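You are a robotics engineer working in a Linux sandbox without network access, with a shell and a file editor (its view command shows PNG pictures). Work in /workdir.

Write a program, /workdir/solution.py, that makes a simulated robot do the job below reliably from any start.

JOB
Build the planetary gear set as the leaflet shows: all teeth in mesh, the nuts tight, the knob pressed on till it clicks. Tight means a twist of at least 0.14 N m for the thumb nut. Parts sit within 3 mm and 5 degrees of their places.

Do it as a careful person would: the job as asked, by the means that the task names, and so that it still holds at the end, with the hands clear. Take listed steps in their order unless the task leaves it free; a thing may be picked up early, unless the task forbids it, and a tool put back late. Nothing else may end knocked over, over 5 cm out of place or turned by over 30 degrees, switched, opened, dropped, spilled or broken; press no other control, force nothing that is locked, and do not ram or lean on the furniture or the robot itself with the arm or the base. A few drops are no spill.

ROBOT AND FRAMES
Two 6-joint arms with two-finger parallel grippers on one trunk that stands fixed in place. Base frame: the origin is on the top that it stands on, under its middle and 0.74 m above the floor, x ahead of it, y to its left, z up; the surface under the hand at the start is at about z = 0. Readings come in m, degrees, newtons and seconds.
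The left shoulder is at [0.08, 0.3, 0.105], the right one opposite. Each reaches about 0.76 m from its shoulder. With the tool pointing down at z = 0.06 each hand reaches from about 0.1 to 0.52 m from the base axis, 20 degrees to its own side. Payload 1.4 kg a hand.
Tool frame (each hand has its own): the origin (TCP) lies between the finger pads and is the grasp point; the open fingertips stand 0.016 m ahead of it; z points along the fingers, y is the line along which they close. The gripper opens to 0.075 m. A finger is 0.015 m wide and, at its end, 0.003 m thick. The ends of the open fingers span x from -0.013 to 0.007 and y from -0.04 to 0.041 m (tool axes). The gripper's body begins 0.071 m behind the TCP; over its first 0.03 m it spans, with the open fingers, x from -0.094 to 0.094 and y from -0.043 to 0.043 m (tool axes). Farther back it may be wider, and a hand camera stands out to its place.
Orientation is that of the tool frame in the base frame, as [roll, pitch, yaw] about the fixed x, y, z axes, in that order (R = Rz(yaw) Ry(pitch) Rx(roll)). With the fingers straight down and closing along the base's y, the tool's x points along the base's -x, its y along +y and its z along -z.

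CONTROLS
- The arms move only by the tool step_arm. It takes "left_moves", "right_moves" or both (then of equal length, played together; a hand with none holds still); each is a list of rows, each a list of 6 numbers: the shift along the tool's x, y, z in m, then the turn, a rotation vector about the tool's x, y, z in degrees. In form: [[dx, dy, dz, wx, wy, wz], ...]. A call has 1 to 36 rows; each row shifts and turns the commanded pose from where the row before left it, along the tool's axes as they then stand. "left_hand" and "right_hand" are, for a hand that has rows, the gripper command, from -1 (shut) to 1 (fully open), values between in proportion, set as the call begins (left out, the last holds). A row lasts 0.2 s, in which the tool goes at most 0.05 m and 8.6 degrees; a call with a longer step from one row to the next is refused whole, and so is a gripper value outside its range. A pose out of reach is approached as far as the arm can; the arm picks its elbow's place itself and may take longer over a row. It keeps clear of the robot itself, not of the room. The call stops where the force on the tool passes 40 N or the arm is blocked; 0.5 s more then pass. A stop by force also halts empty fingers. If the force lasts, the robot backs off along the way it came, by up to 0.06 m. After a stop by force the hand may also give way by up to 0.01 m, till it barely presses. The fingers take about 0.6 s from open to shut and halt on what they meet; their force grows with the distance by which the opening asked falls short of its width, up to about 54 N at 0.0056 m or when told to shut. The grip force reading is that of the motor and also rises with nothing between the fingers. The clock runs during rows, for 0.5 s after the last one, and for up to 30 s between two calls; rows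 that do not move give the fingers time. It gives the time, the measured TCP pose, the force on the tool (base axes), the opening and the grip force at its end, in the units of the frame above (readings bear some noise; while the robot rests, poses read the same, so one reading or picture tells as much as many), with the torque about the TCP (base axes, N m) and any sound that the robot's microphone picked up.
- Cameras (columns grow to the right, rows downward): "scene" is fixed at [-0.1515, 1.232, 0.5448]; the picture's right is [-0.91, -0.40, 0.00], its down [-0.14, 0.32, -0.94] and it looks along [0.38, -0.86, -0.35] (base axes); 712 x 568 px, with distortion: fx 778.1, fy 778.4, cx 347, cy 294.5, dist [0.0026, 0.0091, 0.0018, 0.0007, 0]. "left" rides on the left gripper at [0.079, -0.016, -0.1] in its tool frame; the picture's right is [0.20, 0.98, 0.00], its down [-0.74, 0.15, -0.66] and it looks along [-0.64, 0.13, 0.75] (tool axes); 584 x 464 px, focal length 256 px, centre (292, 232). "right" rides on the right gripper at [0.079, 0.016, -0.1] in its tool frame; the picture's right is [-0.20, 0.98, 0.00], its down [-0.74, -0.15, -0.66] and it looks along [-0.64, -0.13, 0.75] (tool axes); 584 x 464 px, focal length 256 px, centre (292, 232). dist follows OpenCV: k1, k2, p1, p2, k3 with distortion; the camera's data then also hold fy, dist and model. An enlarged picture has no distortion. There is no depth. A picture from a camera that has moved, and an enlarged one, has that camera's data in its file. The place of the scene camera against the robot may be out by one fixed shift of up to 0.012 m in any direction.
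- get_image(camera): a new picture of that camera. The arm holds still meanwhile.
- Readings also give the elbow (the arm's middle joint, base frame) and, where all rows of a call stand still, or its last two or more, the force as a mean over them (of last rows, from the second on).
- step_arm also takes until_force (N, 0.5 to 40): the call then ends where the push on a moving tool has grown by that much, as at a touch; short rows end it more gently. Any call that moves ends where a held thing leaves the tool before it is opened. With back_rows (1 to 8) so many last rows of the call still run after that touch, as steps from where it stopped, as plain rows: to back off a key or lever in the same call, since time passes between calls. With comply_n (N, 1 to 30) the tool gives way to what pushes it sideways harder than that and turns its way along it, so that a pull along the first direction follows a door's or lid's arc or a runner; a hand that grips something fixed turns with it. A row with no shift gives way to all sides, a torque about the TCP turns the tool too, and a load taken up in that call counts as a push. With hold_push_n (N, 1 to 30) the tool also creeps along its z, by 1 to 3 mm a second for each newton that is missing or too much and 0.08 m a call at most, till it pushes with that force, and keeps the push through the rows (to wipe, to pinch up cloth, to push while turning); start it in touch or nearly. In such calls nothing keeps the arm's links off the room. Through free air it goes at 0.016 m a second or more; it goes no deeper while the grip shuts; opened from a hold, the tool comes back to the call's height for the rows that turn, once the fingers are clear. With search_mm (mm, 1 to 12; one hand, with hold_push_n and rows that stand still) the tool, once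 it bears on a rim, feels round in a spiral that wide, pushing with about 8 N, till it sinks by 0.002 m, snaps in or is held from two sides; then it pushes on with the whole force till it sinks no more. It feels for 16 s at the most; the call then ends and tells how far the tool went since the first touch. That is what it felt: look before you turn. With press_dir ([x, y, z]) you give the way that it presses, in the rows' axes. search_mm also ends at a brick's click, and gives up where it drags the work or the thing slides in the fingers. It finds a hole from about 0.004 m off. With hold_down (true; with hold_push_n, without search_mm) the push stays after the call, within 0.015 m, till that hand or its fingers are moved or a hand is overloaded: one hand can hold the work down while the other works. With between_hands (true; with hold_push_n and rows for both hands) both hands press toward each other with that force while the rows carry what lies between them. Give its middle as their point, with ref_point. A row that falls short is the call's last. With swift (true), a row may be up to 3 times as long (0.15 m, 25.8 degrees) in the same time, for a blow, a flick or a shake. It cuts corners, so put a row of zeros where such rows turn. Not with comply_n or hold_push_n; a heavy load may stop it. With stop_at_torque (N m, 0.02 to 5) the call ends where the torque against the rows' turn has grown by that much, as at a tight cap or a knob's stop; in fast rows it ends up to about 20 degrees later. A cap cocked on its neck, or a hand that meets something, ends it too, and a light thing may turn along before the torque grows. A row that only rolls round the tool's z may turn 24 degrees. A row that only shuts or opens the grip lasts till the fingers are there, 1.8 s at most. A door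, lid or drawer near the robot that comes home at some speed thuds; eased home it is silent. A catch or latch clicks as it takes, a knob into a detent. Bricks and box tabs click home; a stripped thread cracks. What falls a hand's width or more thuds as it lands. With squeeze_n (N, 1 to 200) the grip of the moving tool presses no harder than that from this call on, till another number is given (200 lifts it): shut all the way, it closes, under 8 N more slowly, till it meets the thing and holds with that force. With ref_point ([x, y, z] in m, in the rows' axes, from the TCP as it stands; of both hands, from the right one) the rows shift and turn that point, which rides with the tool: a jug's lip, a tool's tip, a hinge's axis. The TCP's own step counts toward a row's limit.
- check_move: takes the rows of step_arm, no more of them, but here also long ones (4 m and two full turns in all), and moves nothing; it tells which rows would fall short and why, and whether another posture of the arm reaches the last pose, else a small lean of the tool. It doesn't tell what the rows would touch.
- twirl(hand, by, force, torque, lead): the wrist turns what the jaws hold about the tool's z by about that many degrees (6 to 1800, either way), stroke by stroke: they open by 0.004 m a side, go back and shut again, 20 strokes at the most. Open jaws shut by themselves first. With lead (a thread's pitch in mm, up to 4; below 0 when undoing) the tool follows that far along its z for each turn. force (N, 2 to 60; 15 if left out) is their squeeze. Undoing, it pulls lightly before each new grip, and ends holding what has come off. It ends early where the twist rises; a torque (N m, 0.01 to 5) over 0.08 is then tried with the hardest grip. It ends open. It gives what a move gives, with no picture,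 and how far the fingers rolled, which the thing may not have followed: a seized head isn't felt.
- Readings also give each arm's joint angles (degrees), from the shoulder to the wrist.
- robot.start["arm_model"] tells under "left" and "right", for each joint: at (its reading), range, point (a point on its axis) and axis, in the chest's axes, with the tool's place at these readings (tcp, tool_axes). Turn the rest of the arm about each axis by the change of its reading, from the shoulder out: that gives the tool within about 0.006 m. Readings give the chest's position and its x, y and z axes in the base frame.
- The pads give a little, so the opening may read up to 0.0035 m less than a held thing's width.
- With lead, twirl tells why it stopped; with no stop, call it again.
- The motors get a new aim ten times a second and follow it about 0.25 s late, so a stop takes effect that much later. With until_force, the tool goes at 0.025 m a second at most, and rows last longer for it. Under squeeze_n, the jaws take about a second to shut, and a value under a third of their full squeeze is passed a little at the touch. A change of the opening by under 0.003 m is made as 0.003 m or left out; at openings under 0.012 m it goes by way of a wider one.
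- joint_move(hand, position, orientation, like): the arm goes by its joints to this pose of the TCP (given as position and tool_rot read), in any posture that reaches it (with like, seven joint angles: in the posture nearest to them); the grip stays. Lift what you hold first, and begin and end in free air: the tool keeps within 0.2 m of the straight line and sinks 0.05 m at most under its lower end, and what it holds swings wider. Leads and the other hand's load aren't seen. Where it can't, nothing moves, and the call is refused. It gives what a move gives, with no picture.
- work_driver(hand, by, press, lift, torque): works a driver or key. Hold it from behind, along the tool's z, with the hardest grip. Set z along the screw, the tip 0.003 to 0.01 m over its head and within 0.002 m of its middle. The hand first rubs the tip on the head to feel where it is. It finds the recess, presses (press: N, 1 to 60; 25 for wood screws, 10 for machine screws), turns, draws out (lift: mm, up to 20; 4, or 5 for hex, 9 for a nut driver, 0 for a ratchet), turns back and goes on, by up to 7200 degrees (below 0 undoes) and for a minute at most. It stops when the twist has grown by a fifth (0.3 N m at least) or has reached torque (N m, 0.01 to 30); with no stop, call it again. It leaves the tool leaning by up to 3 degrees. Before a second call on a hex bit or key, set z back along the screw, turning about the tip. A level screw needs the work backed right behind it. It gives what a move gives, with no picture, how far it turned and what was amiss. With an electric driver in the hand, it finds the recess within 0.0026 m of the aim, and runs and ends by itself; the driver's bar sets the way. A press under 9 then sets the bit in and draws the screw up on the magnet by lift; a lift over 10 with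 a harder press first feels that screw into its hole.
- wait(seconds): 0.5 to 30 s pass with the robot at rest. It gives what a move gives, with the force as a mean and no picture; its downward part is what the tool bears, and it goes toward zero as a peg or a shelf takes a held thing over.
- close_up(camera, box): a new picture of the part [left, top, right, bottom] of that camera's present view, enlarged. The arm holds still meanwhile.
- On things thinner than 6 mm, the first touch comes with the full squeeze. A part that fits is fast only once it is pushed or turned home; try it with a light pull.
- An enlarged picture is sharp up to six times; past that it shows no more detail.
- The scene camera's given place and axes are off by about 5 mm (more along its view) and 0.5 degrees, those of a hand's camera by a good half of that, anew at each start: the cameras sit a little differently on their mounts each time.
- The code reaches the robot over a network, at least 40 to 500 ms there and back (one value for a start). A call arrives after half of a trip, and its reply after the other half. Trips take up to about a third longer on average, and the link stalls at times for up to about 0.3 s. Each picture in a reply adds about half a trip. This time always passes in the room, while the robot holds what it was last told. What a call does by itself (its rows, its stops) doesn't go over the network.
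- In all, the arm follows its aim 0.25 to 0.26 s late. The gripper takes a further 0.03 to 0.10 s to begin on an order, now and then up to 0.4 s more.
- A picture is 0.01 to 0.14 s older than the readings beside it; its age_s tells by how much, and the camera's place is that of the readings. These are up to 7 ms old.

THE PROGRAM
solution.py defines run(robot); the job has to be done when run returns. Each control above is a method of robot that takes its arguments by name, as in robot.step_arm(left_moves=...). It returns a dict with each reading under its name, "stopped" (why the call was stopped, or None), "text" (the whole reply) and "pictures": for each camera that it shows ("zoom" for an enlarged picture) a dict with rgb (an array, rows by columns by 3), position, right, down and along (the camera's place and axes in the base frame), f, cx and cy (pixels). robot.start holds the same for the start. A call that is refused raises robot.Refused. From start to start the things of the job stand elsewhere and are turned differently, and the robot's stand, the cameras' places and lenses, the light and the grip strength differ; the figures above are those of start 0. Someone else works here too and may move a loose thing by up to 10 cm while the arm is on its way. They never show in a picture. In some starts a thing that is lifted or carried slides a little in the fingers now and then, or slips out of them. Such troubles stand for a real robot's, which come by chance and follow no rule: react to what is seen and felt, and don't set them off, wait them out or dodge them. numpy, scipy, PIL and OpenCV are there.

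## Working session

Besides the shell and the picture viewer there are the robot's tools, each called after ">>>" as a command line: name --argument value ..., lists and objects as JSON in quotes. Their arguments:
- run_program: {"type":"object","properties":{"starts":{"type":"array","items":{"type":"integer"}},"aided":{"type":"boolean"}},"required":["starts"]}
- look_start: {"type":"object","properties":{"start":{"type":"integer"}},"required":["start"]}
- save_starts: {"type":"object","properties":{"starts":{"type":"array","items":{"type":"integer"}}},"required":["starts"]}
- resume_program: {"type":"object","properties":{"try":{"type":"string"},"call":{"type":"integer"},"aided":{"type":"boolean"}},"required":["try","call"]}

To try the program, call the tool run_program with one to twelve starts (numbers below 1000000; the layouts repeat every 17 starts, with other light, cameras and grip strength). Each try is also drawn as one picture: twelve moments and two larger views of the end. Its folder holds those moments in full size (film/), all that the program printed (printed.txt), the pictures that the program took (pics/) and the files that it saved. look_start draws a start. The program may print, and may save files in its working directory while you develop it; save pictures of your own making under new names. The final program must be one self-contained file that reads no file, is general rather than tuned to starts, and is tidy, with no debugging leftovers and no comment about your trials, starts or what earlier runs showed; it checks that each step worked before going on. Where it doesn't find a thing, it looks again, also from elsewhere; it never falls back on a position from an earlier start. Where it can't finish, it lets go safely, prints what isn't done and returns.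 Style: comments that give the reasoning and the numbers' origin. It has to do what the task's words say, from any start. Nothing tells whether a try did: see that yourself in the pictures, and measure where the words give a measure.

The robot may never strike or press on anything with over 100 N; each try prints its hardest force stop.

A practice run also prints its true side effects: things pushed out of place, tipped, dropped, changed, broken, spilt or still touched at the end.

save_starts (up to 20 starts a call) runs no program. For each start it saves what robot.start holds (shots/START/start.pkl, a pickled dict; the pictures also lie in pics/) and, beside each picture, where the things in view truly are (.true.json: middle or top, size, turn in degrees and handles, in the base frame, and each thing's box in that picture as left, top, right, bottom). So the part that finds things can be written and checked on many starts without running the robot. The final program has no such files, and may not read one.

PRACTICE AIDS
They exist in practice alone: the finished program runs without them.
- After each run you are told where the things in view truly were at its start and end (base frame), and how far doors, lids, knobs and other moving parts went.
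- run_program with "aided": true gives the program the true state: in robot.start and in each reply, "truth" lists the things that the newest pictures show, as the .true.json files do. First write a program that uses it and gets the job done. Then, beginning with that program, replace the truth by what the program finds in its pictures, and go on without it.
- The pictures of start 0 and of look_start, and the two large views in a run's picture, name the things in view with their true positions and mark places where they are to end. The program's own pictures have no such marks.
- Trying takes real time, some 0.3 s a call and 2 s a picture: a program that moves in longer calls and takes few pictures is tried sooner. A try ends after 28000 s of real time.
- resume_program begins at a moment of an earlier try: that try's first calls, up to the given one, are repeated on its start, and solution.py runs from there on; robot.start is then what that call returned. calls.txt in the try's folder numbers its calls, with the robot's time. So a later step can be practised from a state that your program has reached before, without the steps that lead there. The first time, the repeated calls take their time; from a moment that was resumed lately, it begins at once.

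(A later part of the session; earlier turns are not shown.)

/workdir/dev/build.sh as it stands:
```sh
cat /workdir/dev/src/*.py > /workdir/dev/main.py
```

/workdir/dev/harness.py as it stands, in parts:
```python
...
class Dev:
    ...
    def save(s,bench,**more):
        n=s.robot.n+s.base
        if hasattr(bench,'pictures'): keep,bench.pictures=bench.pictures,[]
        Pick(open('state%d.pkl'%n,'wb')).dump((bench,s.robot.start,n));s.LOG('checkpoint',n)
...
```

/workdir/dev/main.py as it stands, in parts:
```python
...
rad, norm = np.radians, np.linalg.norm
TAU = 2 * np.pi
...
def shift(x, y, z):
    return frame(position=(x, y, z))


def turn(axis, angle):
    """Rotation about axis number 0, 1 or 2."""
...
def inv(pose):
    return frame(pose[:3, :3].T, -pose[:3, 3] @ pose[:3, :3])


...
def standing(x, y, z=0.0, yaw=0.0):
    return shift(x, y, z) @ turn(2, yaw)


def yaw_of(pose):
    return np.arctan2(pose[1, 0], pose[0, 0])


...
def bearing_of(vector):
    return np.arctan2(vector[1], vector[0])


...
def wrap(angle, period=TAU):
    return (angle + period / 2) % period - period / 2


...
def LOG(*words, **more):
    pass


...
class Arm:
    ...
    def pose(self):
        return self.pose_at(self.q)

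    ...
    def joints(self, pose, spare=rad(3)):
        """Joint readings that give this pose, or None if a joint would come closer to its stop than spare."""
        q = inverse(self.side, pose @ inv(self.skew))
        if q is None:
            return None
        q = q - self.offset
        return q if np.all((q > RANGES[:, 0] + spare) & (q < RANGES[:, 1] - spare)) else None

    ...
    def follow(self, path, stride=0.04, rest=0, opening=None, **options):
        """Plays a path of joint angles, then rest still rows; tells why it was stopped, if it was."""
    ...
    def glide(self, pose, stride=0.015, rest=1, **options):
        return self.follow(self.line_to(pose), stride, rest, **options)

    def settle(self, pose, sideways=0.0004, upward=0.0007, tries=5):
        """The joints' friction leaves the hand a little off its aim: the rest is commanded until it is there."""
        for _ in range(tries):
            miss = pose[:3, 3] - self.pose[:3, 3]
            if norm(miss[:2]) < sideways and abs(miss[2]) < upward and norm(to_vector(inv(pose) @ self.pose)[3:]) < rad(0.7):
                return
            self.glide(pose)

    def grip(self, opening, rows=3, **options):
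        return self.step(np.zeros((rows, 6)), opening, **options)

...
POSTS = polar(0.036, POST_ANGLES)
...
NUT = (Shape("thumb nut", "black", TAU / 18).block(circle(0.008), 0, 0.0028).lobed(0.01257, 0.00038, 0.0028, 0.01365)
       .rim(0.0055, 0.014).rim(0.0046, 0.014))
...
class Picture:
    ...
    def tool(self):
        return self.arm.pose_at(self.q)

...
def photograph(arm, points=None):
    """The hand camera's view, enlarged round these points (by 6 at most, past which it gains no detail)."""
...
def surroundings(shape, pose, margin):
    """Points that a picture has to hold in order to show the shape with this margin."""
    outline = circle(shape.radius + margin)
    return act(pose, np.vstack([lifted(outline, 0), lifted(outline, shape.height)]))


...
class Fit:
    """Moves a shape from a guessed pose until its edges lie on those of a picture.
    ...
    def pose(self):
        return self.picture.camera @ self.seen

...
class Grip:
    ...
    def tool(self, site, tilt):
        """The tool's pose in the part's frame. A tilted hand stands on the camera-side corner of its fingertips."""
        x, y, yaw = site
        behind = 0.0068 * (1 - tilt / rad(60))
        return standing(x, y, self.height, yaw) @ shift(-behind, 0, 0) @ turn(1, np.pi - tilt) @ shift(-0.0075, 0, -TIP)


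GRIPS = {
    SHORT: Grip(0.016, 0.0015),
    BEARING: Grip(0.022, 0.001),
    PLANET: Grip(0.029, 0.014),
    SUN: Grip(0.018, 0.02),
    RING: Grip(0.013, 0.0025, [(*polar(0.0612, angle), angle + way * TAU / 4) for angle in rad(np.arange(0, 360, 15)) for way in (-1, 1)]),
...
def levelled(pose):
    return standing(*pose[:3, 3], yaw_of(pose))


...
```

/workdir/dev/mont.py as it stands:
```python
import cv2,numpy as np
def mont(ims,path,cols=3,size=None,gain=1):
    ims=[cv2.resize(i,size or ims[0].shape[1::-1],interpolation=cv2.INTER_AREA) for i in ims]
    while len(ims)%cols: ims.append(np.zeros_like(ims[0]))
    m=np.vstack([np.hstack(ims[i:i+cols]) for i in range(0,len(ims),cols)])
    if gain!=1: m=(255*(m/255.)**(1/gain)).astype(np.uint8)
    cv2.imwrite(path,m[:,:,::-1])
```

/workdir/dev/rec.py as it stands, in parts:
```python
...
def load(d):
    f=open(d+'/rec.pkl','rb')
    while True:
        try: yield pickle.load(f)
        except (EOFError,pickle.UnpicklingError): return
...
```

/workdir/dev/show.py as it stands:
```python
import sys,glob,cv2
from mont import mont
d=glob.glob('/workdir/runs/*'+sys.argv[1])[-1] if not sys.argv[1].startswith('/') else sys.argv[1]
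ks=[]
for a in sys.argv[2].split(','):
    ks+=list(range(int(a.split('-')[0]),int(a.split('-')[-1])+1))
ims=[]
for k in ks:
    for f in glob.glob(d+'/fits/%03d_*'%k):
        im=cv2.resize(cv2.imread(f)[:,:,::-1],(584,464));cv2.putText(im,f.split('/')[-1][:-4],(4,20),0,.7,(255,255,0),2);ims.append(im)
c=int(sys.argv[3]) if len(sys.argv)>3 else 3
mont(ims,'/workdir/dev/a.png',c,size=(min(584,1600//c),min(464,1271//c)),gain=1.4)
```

```bash
cd /workdir/runs; grep -n "==== carrier" 019_start7/log.txt; sed -n '/==== carrier/,$p' 019_start7/log.txt | cut -c1-260 | head -120
```

```text
233:462 ==== carrier left [345.3  36. ] [330.   0.]
462 ==== carrier left [345.3  36. ] [330.   0.]
464 sight carrier [-1.   2.4  3.1] z 3.14 q0.99 n193 #108
466 sight carrier [ 0.3 -0.2  0.2] z 3.3 q0.99 n193 #109
467 at grasp [ 0.2  0.4 -0.2] [ 2.4 -0.9  1.4]
468 closed 21.1 56.3 [ 0.2  0.7 -0.1] [ 0.5 -0.8  0.3]
469 lift None 21.1
470 held carrier [ 0.5 -0.3 -0. ] [ 0.2  0.1 -0.8] q0.97 n185 #110
473 stand [ 0.9 -1.6  0.7  0.4  1.1 13.2] q0.71 n86 #111
474 held carrier [ 0.1 -0.  -0.1] [ 0.   0.2 -0. ] q0.90 n185 #112
475 above 80 at [ 0.1  0.4 79.3] F [ 2.8 -1.1  1.9] [0.5 0.1 0.3] 21.1 
476 down 68 at [-0.2 -0.3 69.8] F [ 1.2 -0.4  0.6] [ 0.1 -0.1  0.1] 21.1 
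477 seat 55 at [ 0.4 -0.2 55.1] F [-0.1 -0.1  1.4] [0.3 0.9 0.4] 21.1 
480 placed [-0.3  0.7  0.2  1.2 -0.3 -3.3] q0.94 n160 #113
480 checkpoint 480
480 ==== thumb nut left [223.4 233.5] [300.   0.]
482 sight thumb nut [-1.8 -0.5  0.1] z 0.122 q0.72 n216 #114
484 sight thumb nut [ 0.2  0.2 -0.2] z -0.0767 q0.63 n217 #115
485 at grasp [-0.1  0.1 -0.3] [-1.4  0.3  0.2]
486 closed 24.8 56 [ 0.4  0.3 -0.7] [ 0.4 -0.8  1.2]
487 lift None 24.8
488 held thumb nut [ 0.8  0.1 -0.2] [ 0.4  1.  -0. ] q0.69 n209 #116
491 stand [ 0.2 -1.6  0.5  5.7 -2.5 13.7] q0.78 n134 #117
492 held thumb nut [ 0.2 -0.  -0.3] [-0.2  0.2 -0.2] q0.67 n210 #118
497 above 80 at [ 0.1  0.1 78.7] F [ 0.5  0.6 -0.5] [0.  0.1 0.2] 24.8 
497 checkpoint 497
498 nut on 70 at [-1.4  0.4 75.7] F [ 1.5 -1.2  3. ] [ 0.2  0.2 -0.2] 24.8 
499 held thumb nut [-0.  0.  0.] [-0.1 -0.  -0.1] q0.61 n209 #119
500 t: 761.1
left_position: [0.3692, 0.1553, 0.0915]
left_tool_rot: [175.9, 0.7, 44.1]
left_force: [0.8, -0.3, 0.3]
left_mean force: [0.85, -0.56, 0.44]
left_wrist_torque: [0.01, 0.01, 0.03]
left_grip_width: 0.0747
left_grip_force: 0.0
left_joint angles: [31.4, 9.2, 0.0, 102.2, 64.7, 88.3, -104.4]
left_elbow: [0.113, 0.2681, 0.3659]
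right_position: [0.057, -0.4751, 0.2343]
right_tool_rot: [-179.5, 28.
500 twirl 0 at [-0.9  0.5 70.7] F [ 0.8 -0.6  0.4] [0.1 0.1 0.3] 74.7 
501 nut z 70.7 q0.75 n216 #120
502 t: 838.7
left_position: [0.3691, 0.1537, 0.0878]
left_tool_rot: [176.7, -0.6, 31.2]
left_force: [-0.1, 0.9, -0.5]
left_mean force: [0.38, -0.05, 0.38]
left_wrist_torque: [0.02, 0.01, 0.05]
left_grip_width: 0.0747
left_grip_force: 0.1
left_joint angles: [31.4, 8.1, 0.0, 104.7, 64.0, 89.0, -117.4]
left_elbow: [0.109, 0.2698, 0.366]
right_position: [0.057, -0.4751, 0.2343]
right_tool_rot: [-179.5, 28
502 twirl 0 at [-0.7  2.1 66.6] F [ 0.4 -0.1  0.4] [0.2 0.1 0.5] 74.7 
503 nut z 70.8 q0.76 n217 #121
504 t: 901.5
left_position: [0.365, 0.1514, 0.0863]
left_tool_rot: [175.7, 1.5, 58.2]
left_force: [1.2, -0.8, -0.2]
left_mean force: [1.65, -0.97, 0.56]
left_wrist_torque: [0.0, -0.03, -0.01]
left_grip_width: 0.0747
left_grip_force: 0.0
left_joint angles: [32.7, 10.9, 0.0, 101.4, 63.4, 88.6, -89.0]
left_elbow: [0.1189, 0.2619, 0.364]
right_position: [0.057, -0.4751, 0.2343]
right_tool_rot: [-179.5, 28
504 twirl 0 at [ 2.8  3.8 65.9] F [ 1.6 -1.   0.6] [ 0.  -0.3 -0.1] 74.7 
505 nut z 62 q0.25 n216 #122
506 t: 978.8
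left_position: [0.3684, 0.1465, 0.0832]
left_tool_rot: [175.3, -1.5, 30.1]
left_force: [-0.5, 0.0, 0.0]
left_mean force: [-0.57, 0.23, 0.43]
left_wrist_torque: [0.0, -0.03, -0.01]
left_grip_width: 0.0751
left_grip_force: 0.0
left_joint angles: [32.6, 7.4, 0.0, 106.8, 61.0, 89.2, -117.3]
left_elbow: [0.105, 0.2712, 0.3671]
right_position: [0.057, -0.4751, 0.2343]
right_tool_rot: [-179.5, 2
506 twirl 0 at [-1.   9.4 61.7] F [-0.6  0.2  0.4] [ 0.  -0.3 -0.1] 75.1 
507 nut z 59.5 q0.33 n215 #123
508 t: 1049.7
left_position: [0.3593, 0.152, 0.1065]
left_tool_rot: [175.9, -0.8, 30.3]
left_force: [-0.1, 1.0, -0.2]
left_mean force: [-0.52, 0.26, -0.2]
left_wrist_torque: [-0.04, -0.03, 0.0]
left_grip_width: 0.0
left_grip_force: 0.1
left_joint angles: [32.5, 5.2, 0.0, 103.7, 67.0, 88.8, -117.3]
left_elbow: [0.0971, 0.276, 0.368]
right_position: [0.057, -0.4751, 0.2343]
right_tool_rot: [-179.5, 28.1
508 twirl 0 at [ 8.7  4.5 85. ] F [-0.5  0.3 -0.2] [-0.4 -0.3  0. ] 0 the grip shut on nothing
509 nut z 85.8 q0.18 n164 #124
512 placed [  1.2   0.6   6.5 -10.3   5.1 -55.1] q0.30 n215 #125
512 checkpoint 512
512 ==== thumb nut left [220.4 170.7] [315.   0.]
514 sight thumb nut [-1.9 -0.6  0.9] z 0.933 q0.70 n217 #126
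516 sight thumb nut [ 0.1 -0.  -0. ] z 0.901 q0.65 n217 #127
517 at grasp [-0.6 -0.2  0.5] [0.3 0.2 1.5]
518 closed 25.2 56.3 [-0.7 -0.2 -0. ] [ 1.  -0.8  0.8]
519 lift None 25.2
520 held thumb nut [ 0.6  0.1 -0.2] [0.5 1.  0.2] q0.67 n215 #128
523 stand [ 0.7 -1.9  0.9  2.1 -1.5 14.6] q0.61 n174 #129
524 held thumb nut [ 0.1 -0.  -0. ] [0.2 0.3 0. ] q0.67 n215 #130
529 above 80 at [ 0.2 -0.7 79.6] F [-2.5  0.5 -0.3] [ 0.4 -0.3  0.4] 25.2 
529 checkpoint 529
530 nut on 70 at [-0.6  0.2 72.5] F [ 1.6 -0.4  1.1] [0.3 0.2 0. ] 25.2 
531 held thumb nut [ 0.  0. -0.] [-0.1  0.1  0. ] q0.64 n215 #131
532 t: 1140.0
left_position: [0.4074, 0.2106, 0.0848]
left_tool_rot: [177.2, -1.8, 46.0]
left_force: [1.5, 0.0, -0.4]
left_mean force: [0.71, -0.3, 0.47]
left_wrist_torque: [0.03, 0.02, 0.01]
left_grip_width: 0.0747
left_grip_force: 0.1
```

View /workdir/runs/019_start7/film.png

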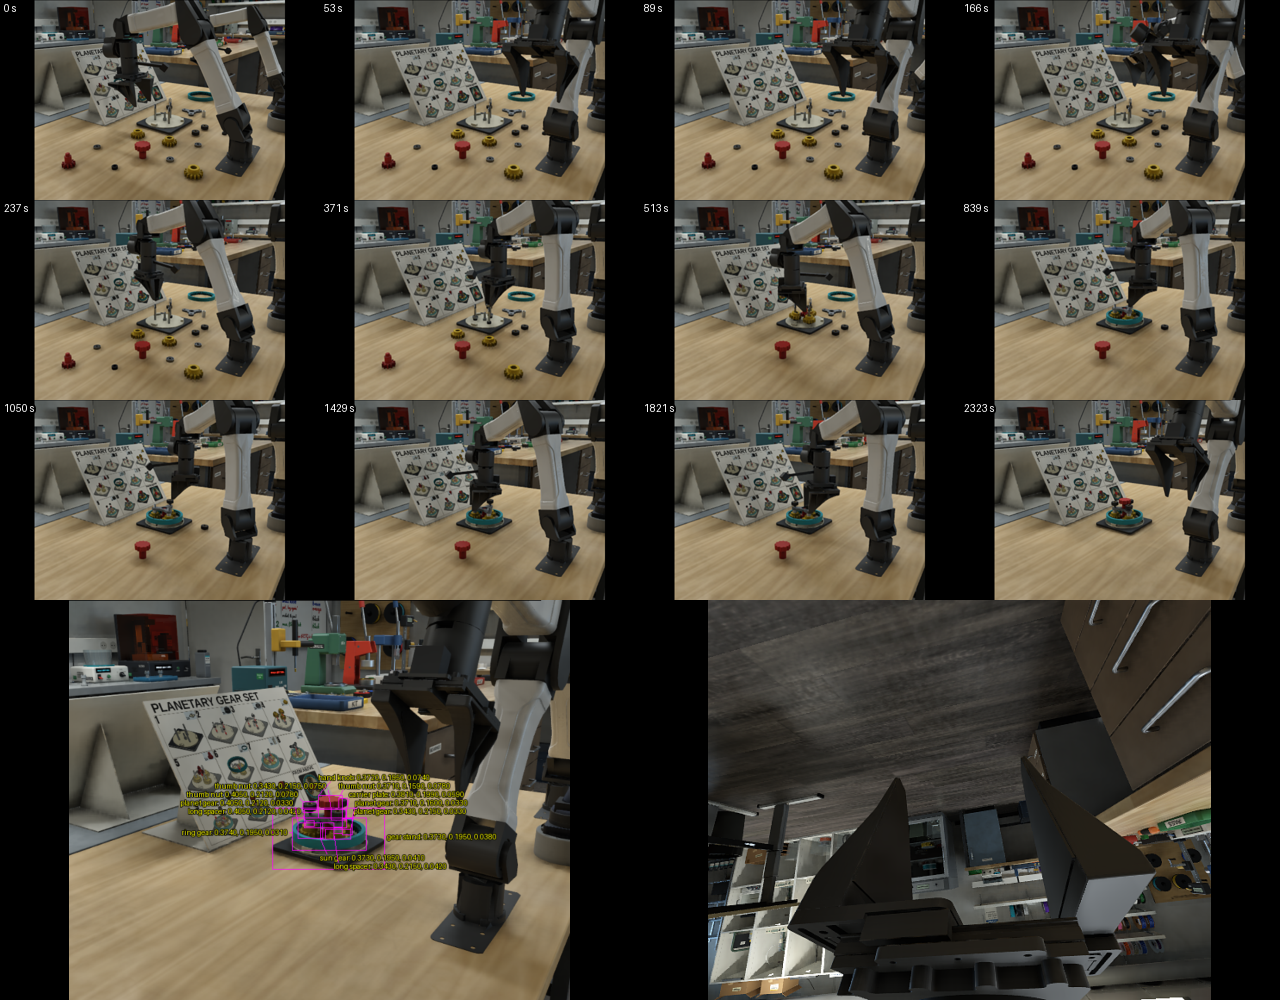

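```bash
cd /workdir/runs; cat ../dev/rec.py; ls 019_start7 | head -40; sed -n '/==== carrier/,$p' 019_start7/log.txt | grep -E "^[0-9]+ (twirl|nut|knob|eased|placed|====|held|above|stand)" | cut -c1-200 | sed -n '20,200p'
```

```text
import pickle, cv2, numpy as np, glob
def pack(r):
    r=dict(r);r['pictures']={k:{**p,'rgb':cv2.imencode('.png',p['rgb'],[cv2.IMWRITE_PNG_COMPRESSION,1])[1]} for k,p in (r.get('pictures') or {}).items()};return r
def unpack(r):
    r=dict(r);r['pictures']={k:{**p,'rgb':cv2.imdecode(p['rgb'],1)} for k,p in r['pictures'].items()};return r
class Recorder:
    def __init__(s,robot):
        s.robot=robot;s.start=robot.start;s.Refused=robot.Refused;s.f=open('rec.pkl','wb');s.n=0;s.log('start',{},robot.start);s.last=robot.start
    def log(s,name,k,r):
        pickle.dump((name,k,pack(r) if isinstance(r,dict) else r),s.f);s.f.flush()
    def mark(s,**k): s.log('mark',k,None)
    def __getattr__(s,name):
        def call(**k):
            try: r=getattr(s.robot,name)(**k)
            except s.Refused as e: s.log(name,k,'refused '+str(e));raise
            s.n+=1;s.log(name,k,r);s.last=r;return r
        return call
def load(d):
    f=open(d+'/rec.pkl','rb')
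    while True:
        try: yield pickle.load(f)
        except (EOFError,pickle.UnpicklingError): return
def runs(n): return sorted(glob.glob(f'/workdir/runs/{n:03d}_*'),key=lambda d:int(d.split('start')[-1]))
calls.txt
film
film.png
fits
log.txt
pics
printed.txt
rec.pkl
solution.py
state137.pkl
state157.pkl
state179.pkl
state201.pkl
state225.pkl
state247.pkl
state272.pkl
state295.pkl
state315.pkl
state339.pkl
state372.pkl
state397.pkl
state419.pkl
state441.pkl
state462.pkl
state480.pkl
state497.pkl
state512.pkl
state529.pkl
state546.pkl
state560.pkl
state589.pkl
state602.pkl
state617.pkl
506 twirl 0 at [-1.   9.4 61.7] F [-0.6  0.2  0.4] [ 0.  -0.3 -0.1] 75.1 
507 nut z 59.5 q0.33 n215 #123
508 twirl 0 at [ 8.7  4.5 85. ] F [-0.5  0.3 -0.2] [-0.4 -0.3  0. ] 0 the grip shut on nothing
509 nut z 85.8 q0.18 n164 #124
512 placed [  1.2   0.6   6.5 -10.3   5.1 -55.1] q0.30 n215 #125
512 ==== thumb nut left [220.4 170.7] [315.   0.]
520 held thumb nut [ 0.6  0.1 -0.2] [0.5 1.  0.2] q0.67 n215 #128
523 stand [ 0.7 -1.9  0.9  2.1 -1.5 14.6] q0.61 n174 #129
524 held thumb nut [ 0.1 -0.  -0. ] [0.2 0.3 0. ] q0.67 n215 #130
529 above 80 at [ 0.2 -0.7 79.6] F [-2.5  0.5 -0.3] [ 0.4 -0.3  0.4] 25.2 
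530 nut on 70 at [-0.6  0.2 72.5] F [ 1.6 -0.4  1.1] [0.3 0.2 0. ] 25.2 
531 held thumb nut [ 0.  0. -0.] [-0.1  0.1  0. ] q0.64 n215 #131
532 twirl 0 at [-4.3 -0.9 62.9] F [ 0.7 -0.3  0.5] [0.3 0.2 0.1] 74.7 
533 nut z 60.7 q0.26 n217 #132
534 twirl 0 at [-4.6 -2.3 55.1] F [ 0.1  0.  -0.2] [-0.4 -0.2  0.1] 75.1 
535 nut z 50.7 q0.24 n216 #133
536 twirl 0 at [-5.1 -2.6 58.2] F [ 0.   0.2 -0.5] [-0.1  0.1 -0.2] 74.7 
537 nut z 54.1 q0.17 n216 #134
538 twirl 0 at [-6.4 -6.4 53. ] F [ 0.  -0.1  0.2] [0.2 0.4 0. ] 75.1 
539 nut z 49.9 q0.23 n214 #135
540 twirl 0 at [-7.7 -4.3 57.1] F [-1.5  0.9 -0.8] [-0.6  0.1  0. ] 75.1 
541 nut z 61.4 q0.30 n216 #136
542 twirl 0 at [-0.4 -7.8 53.2] F [-1.6  1.3 -0. ] [-0.5  1.  -0.5] 27.4 the grip shut on nothing
543 nut z 52.2 q0.19 n216 #137
546 placed [ -1.    1.7  -1.3   0.3   3.3 -14. ] q0.20 n213 #138
546 ==== thumb nut left [448.8  46.2] [240.   0.]
555 held thumb nut [ 0.1  0.2 -2.1] [0.2 0.5 0.5] q0.69 n214 #141
558 stand [ 0.4 -1.4  1.1  3.5  1.1 14.1] q0.76 n248 #142
559 held thumb nut [ 0.1 -0.  -0.1] [-0.   0.3 -0. ] q0.72 n214 #143
560 above 80 at [ 0.  -0.3 80.1] F [ 0.9 -1.1  0.9] [ 0.2  0.2 -0.5] 25.2 
561 nut on 70 at [-0.6  0.5 70.5] F [ 2.  -0.4  1.9] [1.6 0.8 0.2] 25.2 
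562 held thumb nut [ 0.2 -0.   0.1] [0.2 1.4 0.2] q0.64 n215 #144
563 twirl 0 at [-0.6  1.6 68.2] F [ 0.8 -0.4  0.9] [0.3 0.3 0.1] 74.7 
564 nut z 69.4 q0.68 n218 #145
565 twirl 0 at [-1.3 -0.5 65.7] F [-0.1 -0.  -0.2] [0.3 0.2 0.3] 74.7 
566 nut z 69.2 q0.74 n217 #146
567 twirl 0 at [-0.4  0.5 63.9] F [ 0.2 -0.2  0.3] [0.1 0.  0.5] 74.7 
568 nut z 68.8 q0.75 n218 #147
569 twirl 0 at [-1.6  2.7 61.8] F [ 0.8 -0.3  0.1] [0.3 0.1 0.4] 74.7 
570 nut z 58.8 q0.32 n216 #148
571 twirl 0 at [-1.4 -5.1 60.4] F [-1.1  0.8  1.4] [ 0.5 -0.1  0.2] 74.7 
572 nut z 58.6 q0.31 n216 #149
573 twirl 0 at [ 0.5  1.6 59.5] F [-0.8  0.4 -0. ] [ 0.   0.2 -0.1] 74.7 
574 nut z 59.2 q0.29 n218 #150
575 twirl 0 at [ 0.9  1.6 59.6] F [0.2 0.1 0.3] [-0.1 -0.4 -0.1] 75.1 
576 nut z 58.2 q0.30 n215 #151
577 twirl 0 at [ 4.   0.9 60. ] F [-0.5  0.3  0.7] [0.4 0.2 0.4] 75.1 
578 nut z 58.9 q0.28 n215 #152
579 twirl 0 at [-1.5 -0.3 58.4] F [-0.4  0.1  0.2] [ 0.3  0.1 -0.1] 75.1 
580 nut z 58.6 q0.29 n216 #153
581 twirl 0 at [-0.7 -0.2 59.2] F [-0.1  0.1  0.5] [-0.5 -0.4  0.1] 74.7 
582 nut z 57.7 q0.36 n218 #154
583 twirl 0 at [-1.9  2.1 62.3] F [ 1.4 -0.8  1.1] [-0.1  0.1  0. ] 75.1 
584 nut z 67 q0.66 n218 #155
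585 twirl 0 at [ 2.2 -4.2 57.5] F [ 0.2  0.3 -0.6] [ 1.5 -1.7  1.2] 25.5 the grip shut on nothing
586 nut z 57.3 q0.24 n216 #156
589 placed [  0.1   0.7  -2.9 -10.6   2.2  -0.8] q0.21 n215 #157
589 ==== knob left [269.3 461.4] [30.  0.]
597 held knob [ 0.   0.5 -0.4] [-0.5 -0.2 -0. ] q0.83 n163 #160
600 stand [ 0.7 -0.   1.3  2.9 -1.7  9.6] q0.80 n267 #161
601 held knob [ 0.2 -0.1 -0.2] [ 0.   0.1 -0. ] q0.86 n163 #162
602 above 67 at [-0.1  0.3 66.1] F [ 1.8 -0.5  0.5] [ 0.3 -0.2  0.1] 42.2 
603 knob 0 at [-0.3 -0.2 62.8] F [ 0.5 -0.4  0.1] [0.1 0.6 0.1] 42.2 
604 knob 0 at [-0.6  0.4 58. ] F [0.2 0.2 0.3] [ 0.  -0.1 -0.1] 42.2 
605 knob 0 at [-1.   0.3 55.4] F [ 2.2 -0.6  3.3] [-0.4 -0.1 -0.1] 42.2 
606 knob 0 at [-1.3  0.6 54.9] F [ 1.8 -0.1  5.4] [-0.6  0.3 -0.1] 42.2 
607 knob 0 at [-1.5  0.9 54.6] F [ 2.3 -0.   8.9] [-0.8  1.2  0.3] 42.2 
608 knob 0 at [-1.7  0.9 54.2] F [ 3.4 -0.3 11.7] [-1.3  1.3  0.2] 42.2 
609 knob 0 at [-1.8  1.1 53.6] F [ 1.8  0.1 12.4] [-0.8  1.4  0.1] 42.2 
610 knob 0 at [-1.9  1.4 53.2] F [ 1.8  0.3 14.6] [-0.9  1.7  0.7] 42.2 
611 knob 0 at [-2.   1.4 53. ] F [ 2.4  0.4 18.6] [-1.7  2.   0.9] 42.2 
612 knob 0 at [-2.4  1.5 52.7] F [ 2.  -0.  20.7] [-1.1  2.4  1. ] 42.2 
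613 held knob [ 0.3 -0.2 -0.1] [0.3 0.4 0.1] q0.79 n164 #163
614 eased 0 at [-1.3  1.3 53.7] F [-2.3  1.9  9.2] [-1.8  0.7  0.2] 42.2 
617 placed [-0.   0.1 -0.  -1.  -1.9 -1.6] q0.91 n155 #164
```

```bash
cd /workdir/runs; sed -n '498,512p' 019_start7/calls.txt | cut -c1-400; ls -la --time-style=full-iso 019_start7/state*.pkl | awk '{print $7,$9}' | sort | sed 's/\.[0-9]* / /' | tr '\n' ' '
```

```text
498 700.4 s step_arm
499 700.6 s close_up
500 761.1 s twirl
501 761.5 s close_up
502 838.7 s twirl
503 839.0 s close_up
504 901.5 s twirl
505 901.7 s close_up
506 978.8 s twirl
507 979.0 s close_up
508 1049.7 s twirl
509 1050.0 s close_up
510 1051.9 s step_arm
511 1053.2 s step_arm
512 1053.4 s close_up
12:36:50 019_start7/state137.pkl 12:37:27 019_start7/state157.pkl 12:38:02 019_start7/state179.pkl 12:38:42 019_start7/state201.pkl 12:39:11 019_start7/state225.pkl 12:39:46 019_start7/state247.pkl 12:40:18 019_start7/state272.pkl 12:40:45 019_start7/state295.pkl 12:41:08 019_start7/state315.pkl 12:42:37 019_start7/state339.pkl 12:45:52 019_start7/state372.pkl 12:47:56 019_start7/state397.pkl 12:48:27 019_start7/state419.pkl 12:48:51 019_start7/state441.pkl 12:49:36 019_start7/state462.pkl 12:50:08 019_start7/state480.pkl 12:50:27 019_start7/state497.pkl 13:03:48 019_start7/state512.pkl 13:04:08 019_start7/state529.pkl 13:23:35 019_start7/state546.pkl 13:24:09 019_start7/state560.pkl 14:04:45 019_start7/state589.pkl 14:05:12 019_start7/state602.pkl 14:08:02 019_start7/state617.pkl 
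```

```bash
cd /workdir/dev; python - <<'E'
from rec import *
n=0
for name,k,r in load('/workdir/runs/019_start7'):
    if name in('mark','start'): continue
    n+=1
    if name=='twirl' or 603<=n<=614 and name=='step_arm':
        L=[l for l in r['text'].split('\n') if not l.startswith(('left_','right_','chest','t:'))]
        print(n,name,r['left_position'],r['left_tool_rot'],' | '.join(L)[:400], [x for x in r if not x.startswith(('left_','right_'))] if n==500 else '')
E
python show.py 019_start7 118-125,143-148 5
```

```text
500 twirl [0.3692, 0.1553, 0.0915] [175.9, 0.7, 44.1] fingers rolled: 88.0 | strokes: 3 ['stopped', 'text', 't', 'chest position', 'chest axes', 'fingers rolled', 'strokes', 'truth', 'pictures']
502 twirl [0.3691, 0.1537, 0.0878] [176.7, -0.6, 31.2] fingers rolled: 7.0 | strokes: 3 
504 twirl [0.365, 0.1514, 0.0863] [175.7, 1.5, 58.2] fingers rolled: 41.0 | strokes: 2 
506 twirl [0.3684, 0.1465, 0.0832] [175.3, -1.5, 30.1] fingers rolled: 3.0 | strokes: 3 
508 twirl [0.3593, 0.152, 0.1065] [175.9, -0.8, 30.3] fingers rolled: 15.0 | strokes: 1 | stopped: the grip shut on nothing 
532 twirl [0.4074, 0.2106, 0.0848] [177.2, -1.8, 46.0] fingers rolled: 121.0 | strokes: 4 
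534 twirl [0.4079, 0.212, 0.077] [177.7, -2.0, 43.8] fingers rolled: 12.0 | strokes: 2 
536 twirl [0.4078, 0.2115, 0.0792] [176.7, -1.2, 66.9] fingers rolled: 37.0 | strokes: 3 
538 twirl [0.4098, 0.2161, 0.075] [177.4, -2.4, 43.7] fingers rolled: 16.0 | strokes: 2 
540 twirl [0.411, 0.2137, 0.0791] [177.9, -2.8, 41.9] fingers rolled: 30.0 | strokes: 3 
542 twirl [0.4043, 0.2163, 0.0733] [179.6, -1.5, 74.4] fingers rolled: 0.0 | strokes: 0 | stopped: the grip shut on nothing 
563 twirl [0.3409, 0.2097, 0.0901] [177.1, 1.2, 65.5] fingers rolled: 217.0 | strokes: 3 
565 twirl [0.3419, 0.2118, 0.0878] [177.6, 0.3, 57.1] fingers rolled: 49.0 | strokes: 2 
567 twirl [0.3408, 0.2107, 0.0859] [177.5, 0.3, 58.7] fingers rolled: 121.0 | strokes: 2 
569 twirl [0.3421, 0.2089, 0.0846] [177.9, -1.1, 37.1] fingers rolled: 144.0 | strokes: 3 
571 twirl [0.3422, 0.2164, 0.0829] [178.2, -1.3, 45.0] fingers rolled: 61.0 | strokes: 2 
573 twirl [0.3402, 0.2093, 0.081] [178.5, 1.0, 66.9] fingers rolled: 69.0 | strokes: 3 
575 twirl [0.3397, 0.2096, 0.0817] [178.2, 0.1, 52.9] fingers rolled: 23.0 | strokes: 2 
577 twirl [0.3363, 0.2101, 0.0819] [177.8, -0.2, 59.0] fingers rolled: 49.0 | strokes: 2 
579 twirl [0.3419, 0.2117, 0.0807] [177.2, -0.2, 52.8] fingers rolled: 52.0 | strokes: 2 
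581 twirl [0.3412, 0.2116, 0.0813] [177.2, 0.6, 57.5] fingers rolled: 39.0 | strokes: 2 
583 twirl [0.3422, 0.2091, 0.0843] [177.2, 0.6, 59.8] fingers rolled: 121.0 | strokes: 2 
585 twirl [0.3393, 0.214, 0.0774] [178.5, 0.4, 110.9] fingers rolled: 0.0 | strokes: 0 | stopped: the grip shut on nothing 
603 step_arm [0.3728, 0.1902, 0.1075] [-178.9, 2.2, 162.9] left joints allow a turn about the tool's z of: [120.0, -120.0] 
604 step_arm [0.373, 0.1896, 0.1027] [-178.9, 2.3, 162.9] left joints allow a turn about the tool's z of: [120.0, -120.0] 
605 step_arm [0.3733, 0.1897, 0.1001] [-178.9, 2.4, 162.9] left joints allow a turn about the tool's z of: [120.0, -120.0] 
606 step_arm [0.3731, 0.1895, 0.0998] [-178.9, 3.0, 162.8] left joints allow a turn about the tool's z of: [120.0, -120.0] 
607 step_arm [0.373, 0.1893, 0.0995] [-178.9, 3.4, 162.8] left joints allow a turn about the tool's z of: [120.0, -120.0] 
608 step_arm [0.373, 0.1894, 0.0992] [-178.8, 3.7, 162.9] left joints allow a turn about the tool's z of: [120.0, -120.0] 
609 step_arm [0.3726, 0.1893, 0.0988] [-178.8, 4.4, 163.0] left joints allow a turn about the tool's z of: [120.0, -120.0] 
610 step_arm [0.3724, 0.1892, 0.0985] [-178.7, 4.9, 163.1] left joints allow a turn about the tool's z of: [120.0, -120.0] 
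611 step_arm [0.3725, 0.1894, 0.0983] [-178.5, 5.0, 163.2] left joints allow a turn about the tool's z of: [120.0, -120.0] 
612 step_arm [0.3724, 0.1894, 0.0981] [-178.5, 5.6, 163.3] left joints allow a turn about the tool's z of: [120.0, -120.0] 
614 step_arm [0.3725, 0.1895, 0.0988] [-178.5, 4.5, 163.2] left joints allow a turn about the tool's z of: [120.0, -120.0] 
```

View /workdir/dev/a.png

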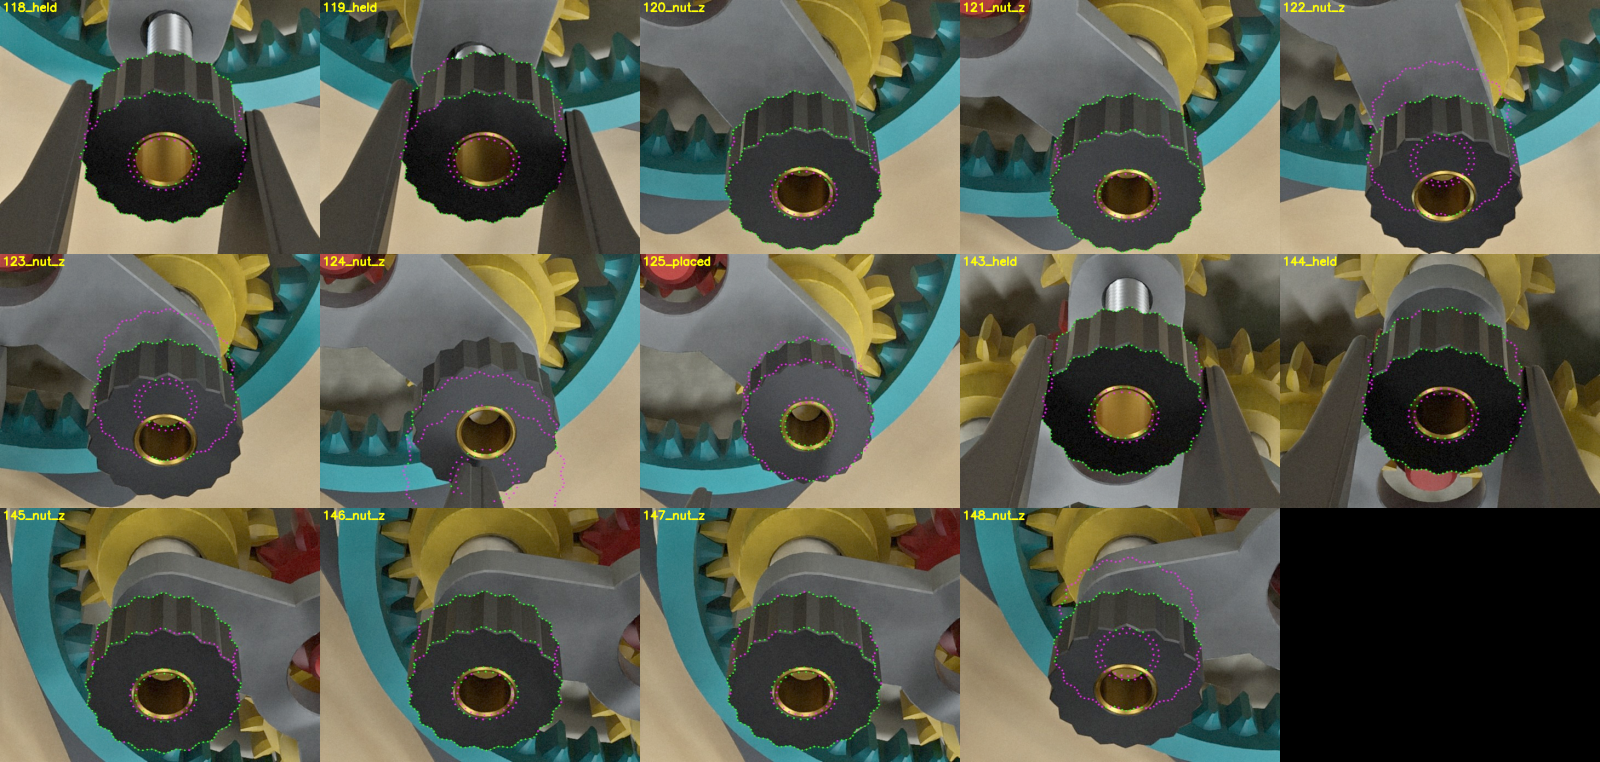

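```bash
cd /workdir/runs; sed -n '/==== planet/,$p' 019_start11/log.txt | cut -c1-220 | head -50; cd ../dev; python - <<'E'
from rec import *
n=0
for name,k,r in load('/workdir/runs/019_start7'):
    if name in('mark','start'): continue
    n+=1
    if n in (584,613):
        for t in r['truth']:
            if 'nut' in str(t) or 'knob' in str(t) or 'sun' in str(t): print(t)
E
```

```text
258 ==== planet gear left [228.  329.4] [15.  0.]
260 sight planet gear [19.7 -6.2 -0. ] z -0.0291 q0.03 n315 #53
262 sight planet gear [ 2.7 -1.3 -0.2] z -0.18 q0.02 n304 #54
265 at grasp [ 0.1 -0.3 -0.1] [-0.7  0.2 -0.2]
266 closed 0 28.6 [ 0.1  0.  -0.1] [-1.  -0.   0.1]
267 lift None 0
268 held planet gear [ 1.3 -0.   1. ] [-0.  -0.3 -0.4] q0.01 n260 #55
271 stand [-0.4 -1.8 -1.3 -2.7 -5.9 -2.2] q0.86 n307 #56
272 held planet gear [-0.9 -1.5 -0.5] [-0.4  0.4 -1.7] q0.08 n252 #57
277 above 33 at [ -0.7 -11.6  62.9] F [-2.1 -0.7  1.1] [-0.3  0.7  0.1] 0 stopped in row 3 (left hand): the force on the tool passed its limit at 45 N (the readings are from after the stop); the commanded pose is now the
278 down 21 at [ -1.7 -10.9  57.2] F [-3.3 -0.1 25.2] [ 0.3  0.3 -0.2] 0 
279 blocked #58
280 wiggled 55.2 at [ -3.8 -13.6  55.1] F [-4.6  0.4 23.1] [-0.1  0.1 -0.4] 0 
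287 down 21 at [ -3.5 -17.4  51.5] F [-4.5  0.4 21.6] [-0.3 -1.4  0.1] 0 
288 blocked #59
289 wiggled 49.5 at [ -6.  -19.2  50.8] F [-7.2  1.4 19.5] [-0.5 -2.1 -0.1] 0 
296 down 21 at [ -7.7 -32.4  55.7] F [-1.2 -0.5  0.5] [0.3 0.8 0.3] 0 stopped in row 8 (left hand): the force on the tool passed its limit at 42 N (the readings are from after the stop); the commanded pose is now the mea
297 blocked #60
298 wiggled 53.7 at [ -6.7 -19.   53.2] F [-4.5  1.3  2.9] [ 0.2  0.2 -0.3] 0 
305 down 21 at [ -6.1 -17.3  45.6] F [-11.    4.8  34.7] [-1.6 -2.5  0.5] 0 
306 blocked #61
307 wiggled 43.6 at [ -8.1 -17.6  44.7] F [-13.1   5.1  34.5] [-1.4 -3.3 -0.7] 0 
{'name': 'sun gear', 'centre': [0.373, 0.195, 0.041], 'size': [0.035, 0.034, 0.038], 'yaw': 164.0, 'tilt': 0, 'foot_top_z': [0.022, 0.06]}
{'name': 'thumb nut', 'centre': [0.405, 0.212, 0.078], 'size': [0.026, 0.026, 0.014], 'yaw': -60.0, 'tilt': 0, 'foot_top_z': [0.071, 0.085]}
{'name': 'thumb nut', 'centre': [0.371, 0.159, 0.078], 'size': [0.026, 0.026, 0.014], 'yaw': -118.0, 'tilt': 0, 'foot_top_z': [0.071, 0.085]}
{'name': 'sun gear', 'centre': [0.373, 0.195, 0.041], 'size': [0.035, 0.034, 0.038], 'yaw': 165.0, 'tilt': 3, 'foot_top_z': [0.021, 0.062]}
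{'name': 'thumb nut', 'centre': [0.405, 0.212, 0.078], 'size': [0.026, 0.026, 0.014], 'yaw': -60.0, 'tilt': 0, 'foot_top_z': [0.071, 0.085]}
```

```bash
cd /workdir/dev; cat > ../solution.py <<'E'
import sys; sys.path.insert(0,'/workdir/dev')
from harness import *
from main import *
def run(robot):
    D=Dev(robot);b=D.load('/workdir/runs/019_start7/state497.pkl');a=b.arms[0];G=GRIPS[NUT]
    def truth(tag):
        T=D.robot.last.get('truth',[])
        D.LOG(tag,[(t['name'][:5],t['centre'],t['yaw'],t['tilt']) for t in T if t['name'] in('gear stand','thumb nut','hand knob') and t['centre'][2]>.03])
    def rd(tag,*w): D.LOG(tag,*w,'t',a.reply['t'],'F',a.force,'T',a.torque*100,'w',a.width*1e3,a.reply[a.name+'_grip_force'],a.reply['stopped'] or '',[l for l in a.reply['text'].split('\n') if 'sound' in l or 'hear' in l or 'micro' in l])
    photograph(a);truth('begin');D.LOG([(t['name'][:5],t['centre']) for t in D.robot.last['truth']])
    for i in range(3): a.glide(shift(0,0,-.004)@a.pose,.003,2);rd('down',a.pose[2,3]*1e3)
    a.grip(.04)
    nut=b.stand@standing(*POSTS[0],.071)
    room=b.room(a,.04)
    mid=bearing_of(nut[:2,3]-a.base)
    yaws=[y for y in mid+rad(np.arange(-120,121,10)) if a.joints(standing(*nut[:3,3],y)@G.tool((0,0,0),0),rad(6)) is not None]
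    hi,lo=max(yaws),min(yaws);D.LOG('yaws',np.degrees([hi,lo,mid]))
    def at(y,dz=0): return standing(*nut[:2,3],nut[2,3]+dz,y)@G.tool((0,0,0),0)
    def arc(y0,y1,lead=0,dz=0): return [a.joints(at(y,dz+lead*(y-y0)/TAU),0) for y in np.linspace(y0,y1,2+int(abs(y1-y0)/rad(7.5)))[1:]]
    def look():
        pic=photograph(a,surroundings(NUT,nut,.006))
        f=max([Fit(pic,NUT,nut@turn(2,k*NUT.period/3),(.002,.002,.002,.01,.01,.2),search=.003) for k in range(3)],key=lambda f:f.quality)
        D.LOG('nut',(inv(b.stand)@f.pose)[:3,3]*1e3,fit=f);truth('   ')
        return levelled(f.pose) if f.quality>.5 else nut
    y=yaw_of(a.pose@turn(1,np.pi));y=mid+wrap(y-mid)
    for i in range(13):
        a.follow(arc(y,hi),rest=1,opening=.04);nut=look();a.settle(at(hi),.0007,.001,3)
        a.grip(0,3,squeeze_n=6);rd('shut',(a.pose[:3,3]-at(hi)[:3,3])*1e3)
        P=arc(hi,lo,.00125);a.follow(P[:len(P)//2]);rd('half');a.follow(P[len(P)//2:],rest=1);rd('rolled',(a.pose[:3,3]-at(lo)[:3,3])*1e3,np.degrees(wrap(yaw_of(a.pose@turn(1,np.pi))-lo)))
        a.grip(.04,2,squeeze_n=200);y=lo;nut=look()
        if (inv(b.stand)@nut)[2,3]<.0637: break
    D.save(b)
    a.follow(arc(y,hi),rest=1,opening=.04);nut=look();a.settle(at(hi),.0007,.001,3);a.grip(0,3,squeeze_n=30);y=hi;n=0
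    while y>lo and n<8:
        y-=rad(4);a.follow([a.joints(at(y))],rest=2);rd('step',np.degrees(hi-y),np.degrees(wrap(yaw_of(a.pose@turn(1,np.pi))-y)))
        if abs(a.torque[2])>.15: n+=1;look()
        if abs(a.torque[2])>.5: break
    a.grip(.04,2,squeeze_n=200);look();D.save(b)
E
sh build.sh
```

```text
(no output)
```

>>> resume_program --try "runs/019_start7" --call 497 --aided true

```text
start 7: the program ran to its end; ended at 1090 s after 188 calls; force stops 0; side effects: none; picture: runs/020_start7/film.png
truly, at the start (base frame, m): gear stand middle [0.372, 0.195, 0.038], turned 176.0 degrees; sealed bearing middle [0.188, 0.299, 0.004], turned 151.0 degrees; planet gear middle [0.385, 0.343, 0.011], turned -97.0 degrees; sun gear middle [0.423, 0.595, 0.019], turned -83.0 degrees; long spacer middle [0.281, 0.048, 0.013], turned 82.0 degrees; short spacer middle [0.151, 0.169, 0.004], turned -89.0 degrees; sealed bearing middle [0.213, 0.423, 0.004], turned -107.0 degrees; ring gear middle [0.408, -0.209, 0.009], turned 14.0 degrees; planet gear middle [0.128, 0.454, 0.011], turned -156.0 degrees; short spacer middle [0.312, 0.538, 0.004], turned 98.0 degrees; sealed bearing middle [0.437, 0.479, 0.004], turned 30.0 degrees; planet gear middle [0.268, 0.335, 0.011], turned 108.0 degrees; long spacer middle [0.487, -0.038, 0.013], turned -114.0 degrees; carrier plate middle [0.354, 0.025, 0.004], turned -97.0 degrees; thumb nut middle [0.225, 0.164, 0.007], turned 73.0 degrees; thumb nut middle [0.231, 0.226, 0.007], turned 65.0 degrees
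truly, at the end (base frame, m): gear stand middle [0.401, 0.185, 0.038], turned -165.0 degrees; planet gear middle [0.367, 0.194, 0.033], turned -117.0 degrees; sun gear middle [0.401, 0.185, 0.041], turned -178.0 degrees; long spacer middle [0.426, 0.211, 0.042], turned 130.0 degrees; ring gear middle [0.402, 0.186, 0.031], turned 61.0 degrees; planet gear middle [0.41, 0.151, 0.033], turned 142.0 degrees; planet gear middle [0.426, 0.21, 0.033], turned 89.0 degrees; long spacer middle [0.366, 0.194, 0.042], turned -83.0 degrees; carrier plate middle [0.406, 0.192, 0.059], turned -45.0 degrees; thumb nut middle [0.225, 0.164, 0.007], turned 73.0 degrees; thumb nut middle [0.41, 0.151, 0.071], turned 65.0 degrees; thumb nut middle [0.45, 0.032, 0.007], turned 175.0 degrees; hand knob middle [0.286, 0.45, 0.021], turned 179.0 degrees; leaflet middle [0.632, 0.127, 0.133], turned -91.0 degrees
```

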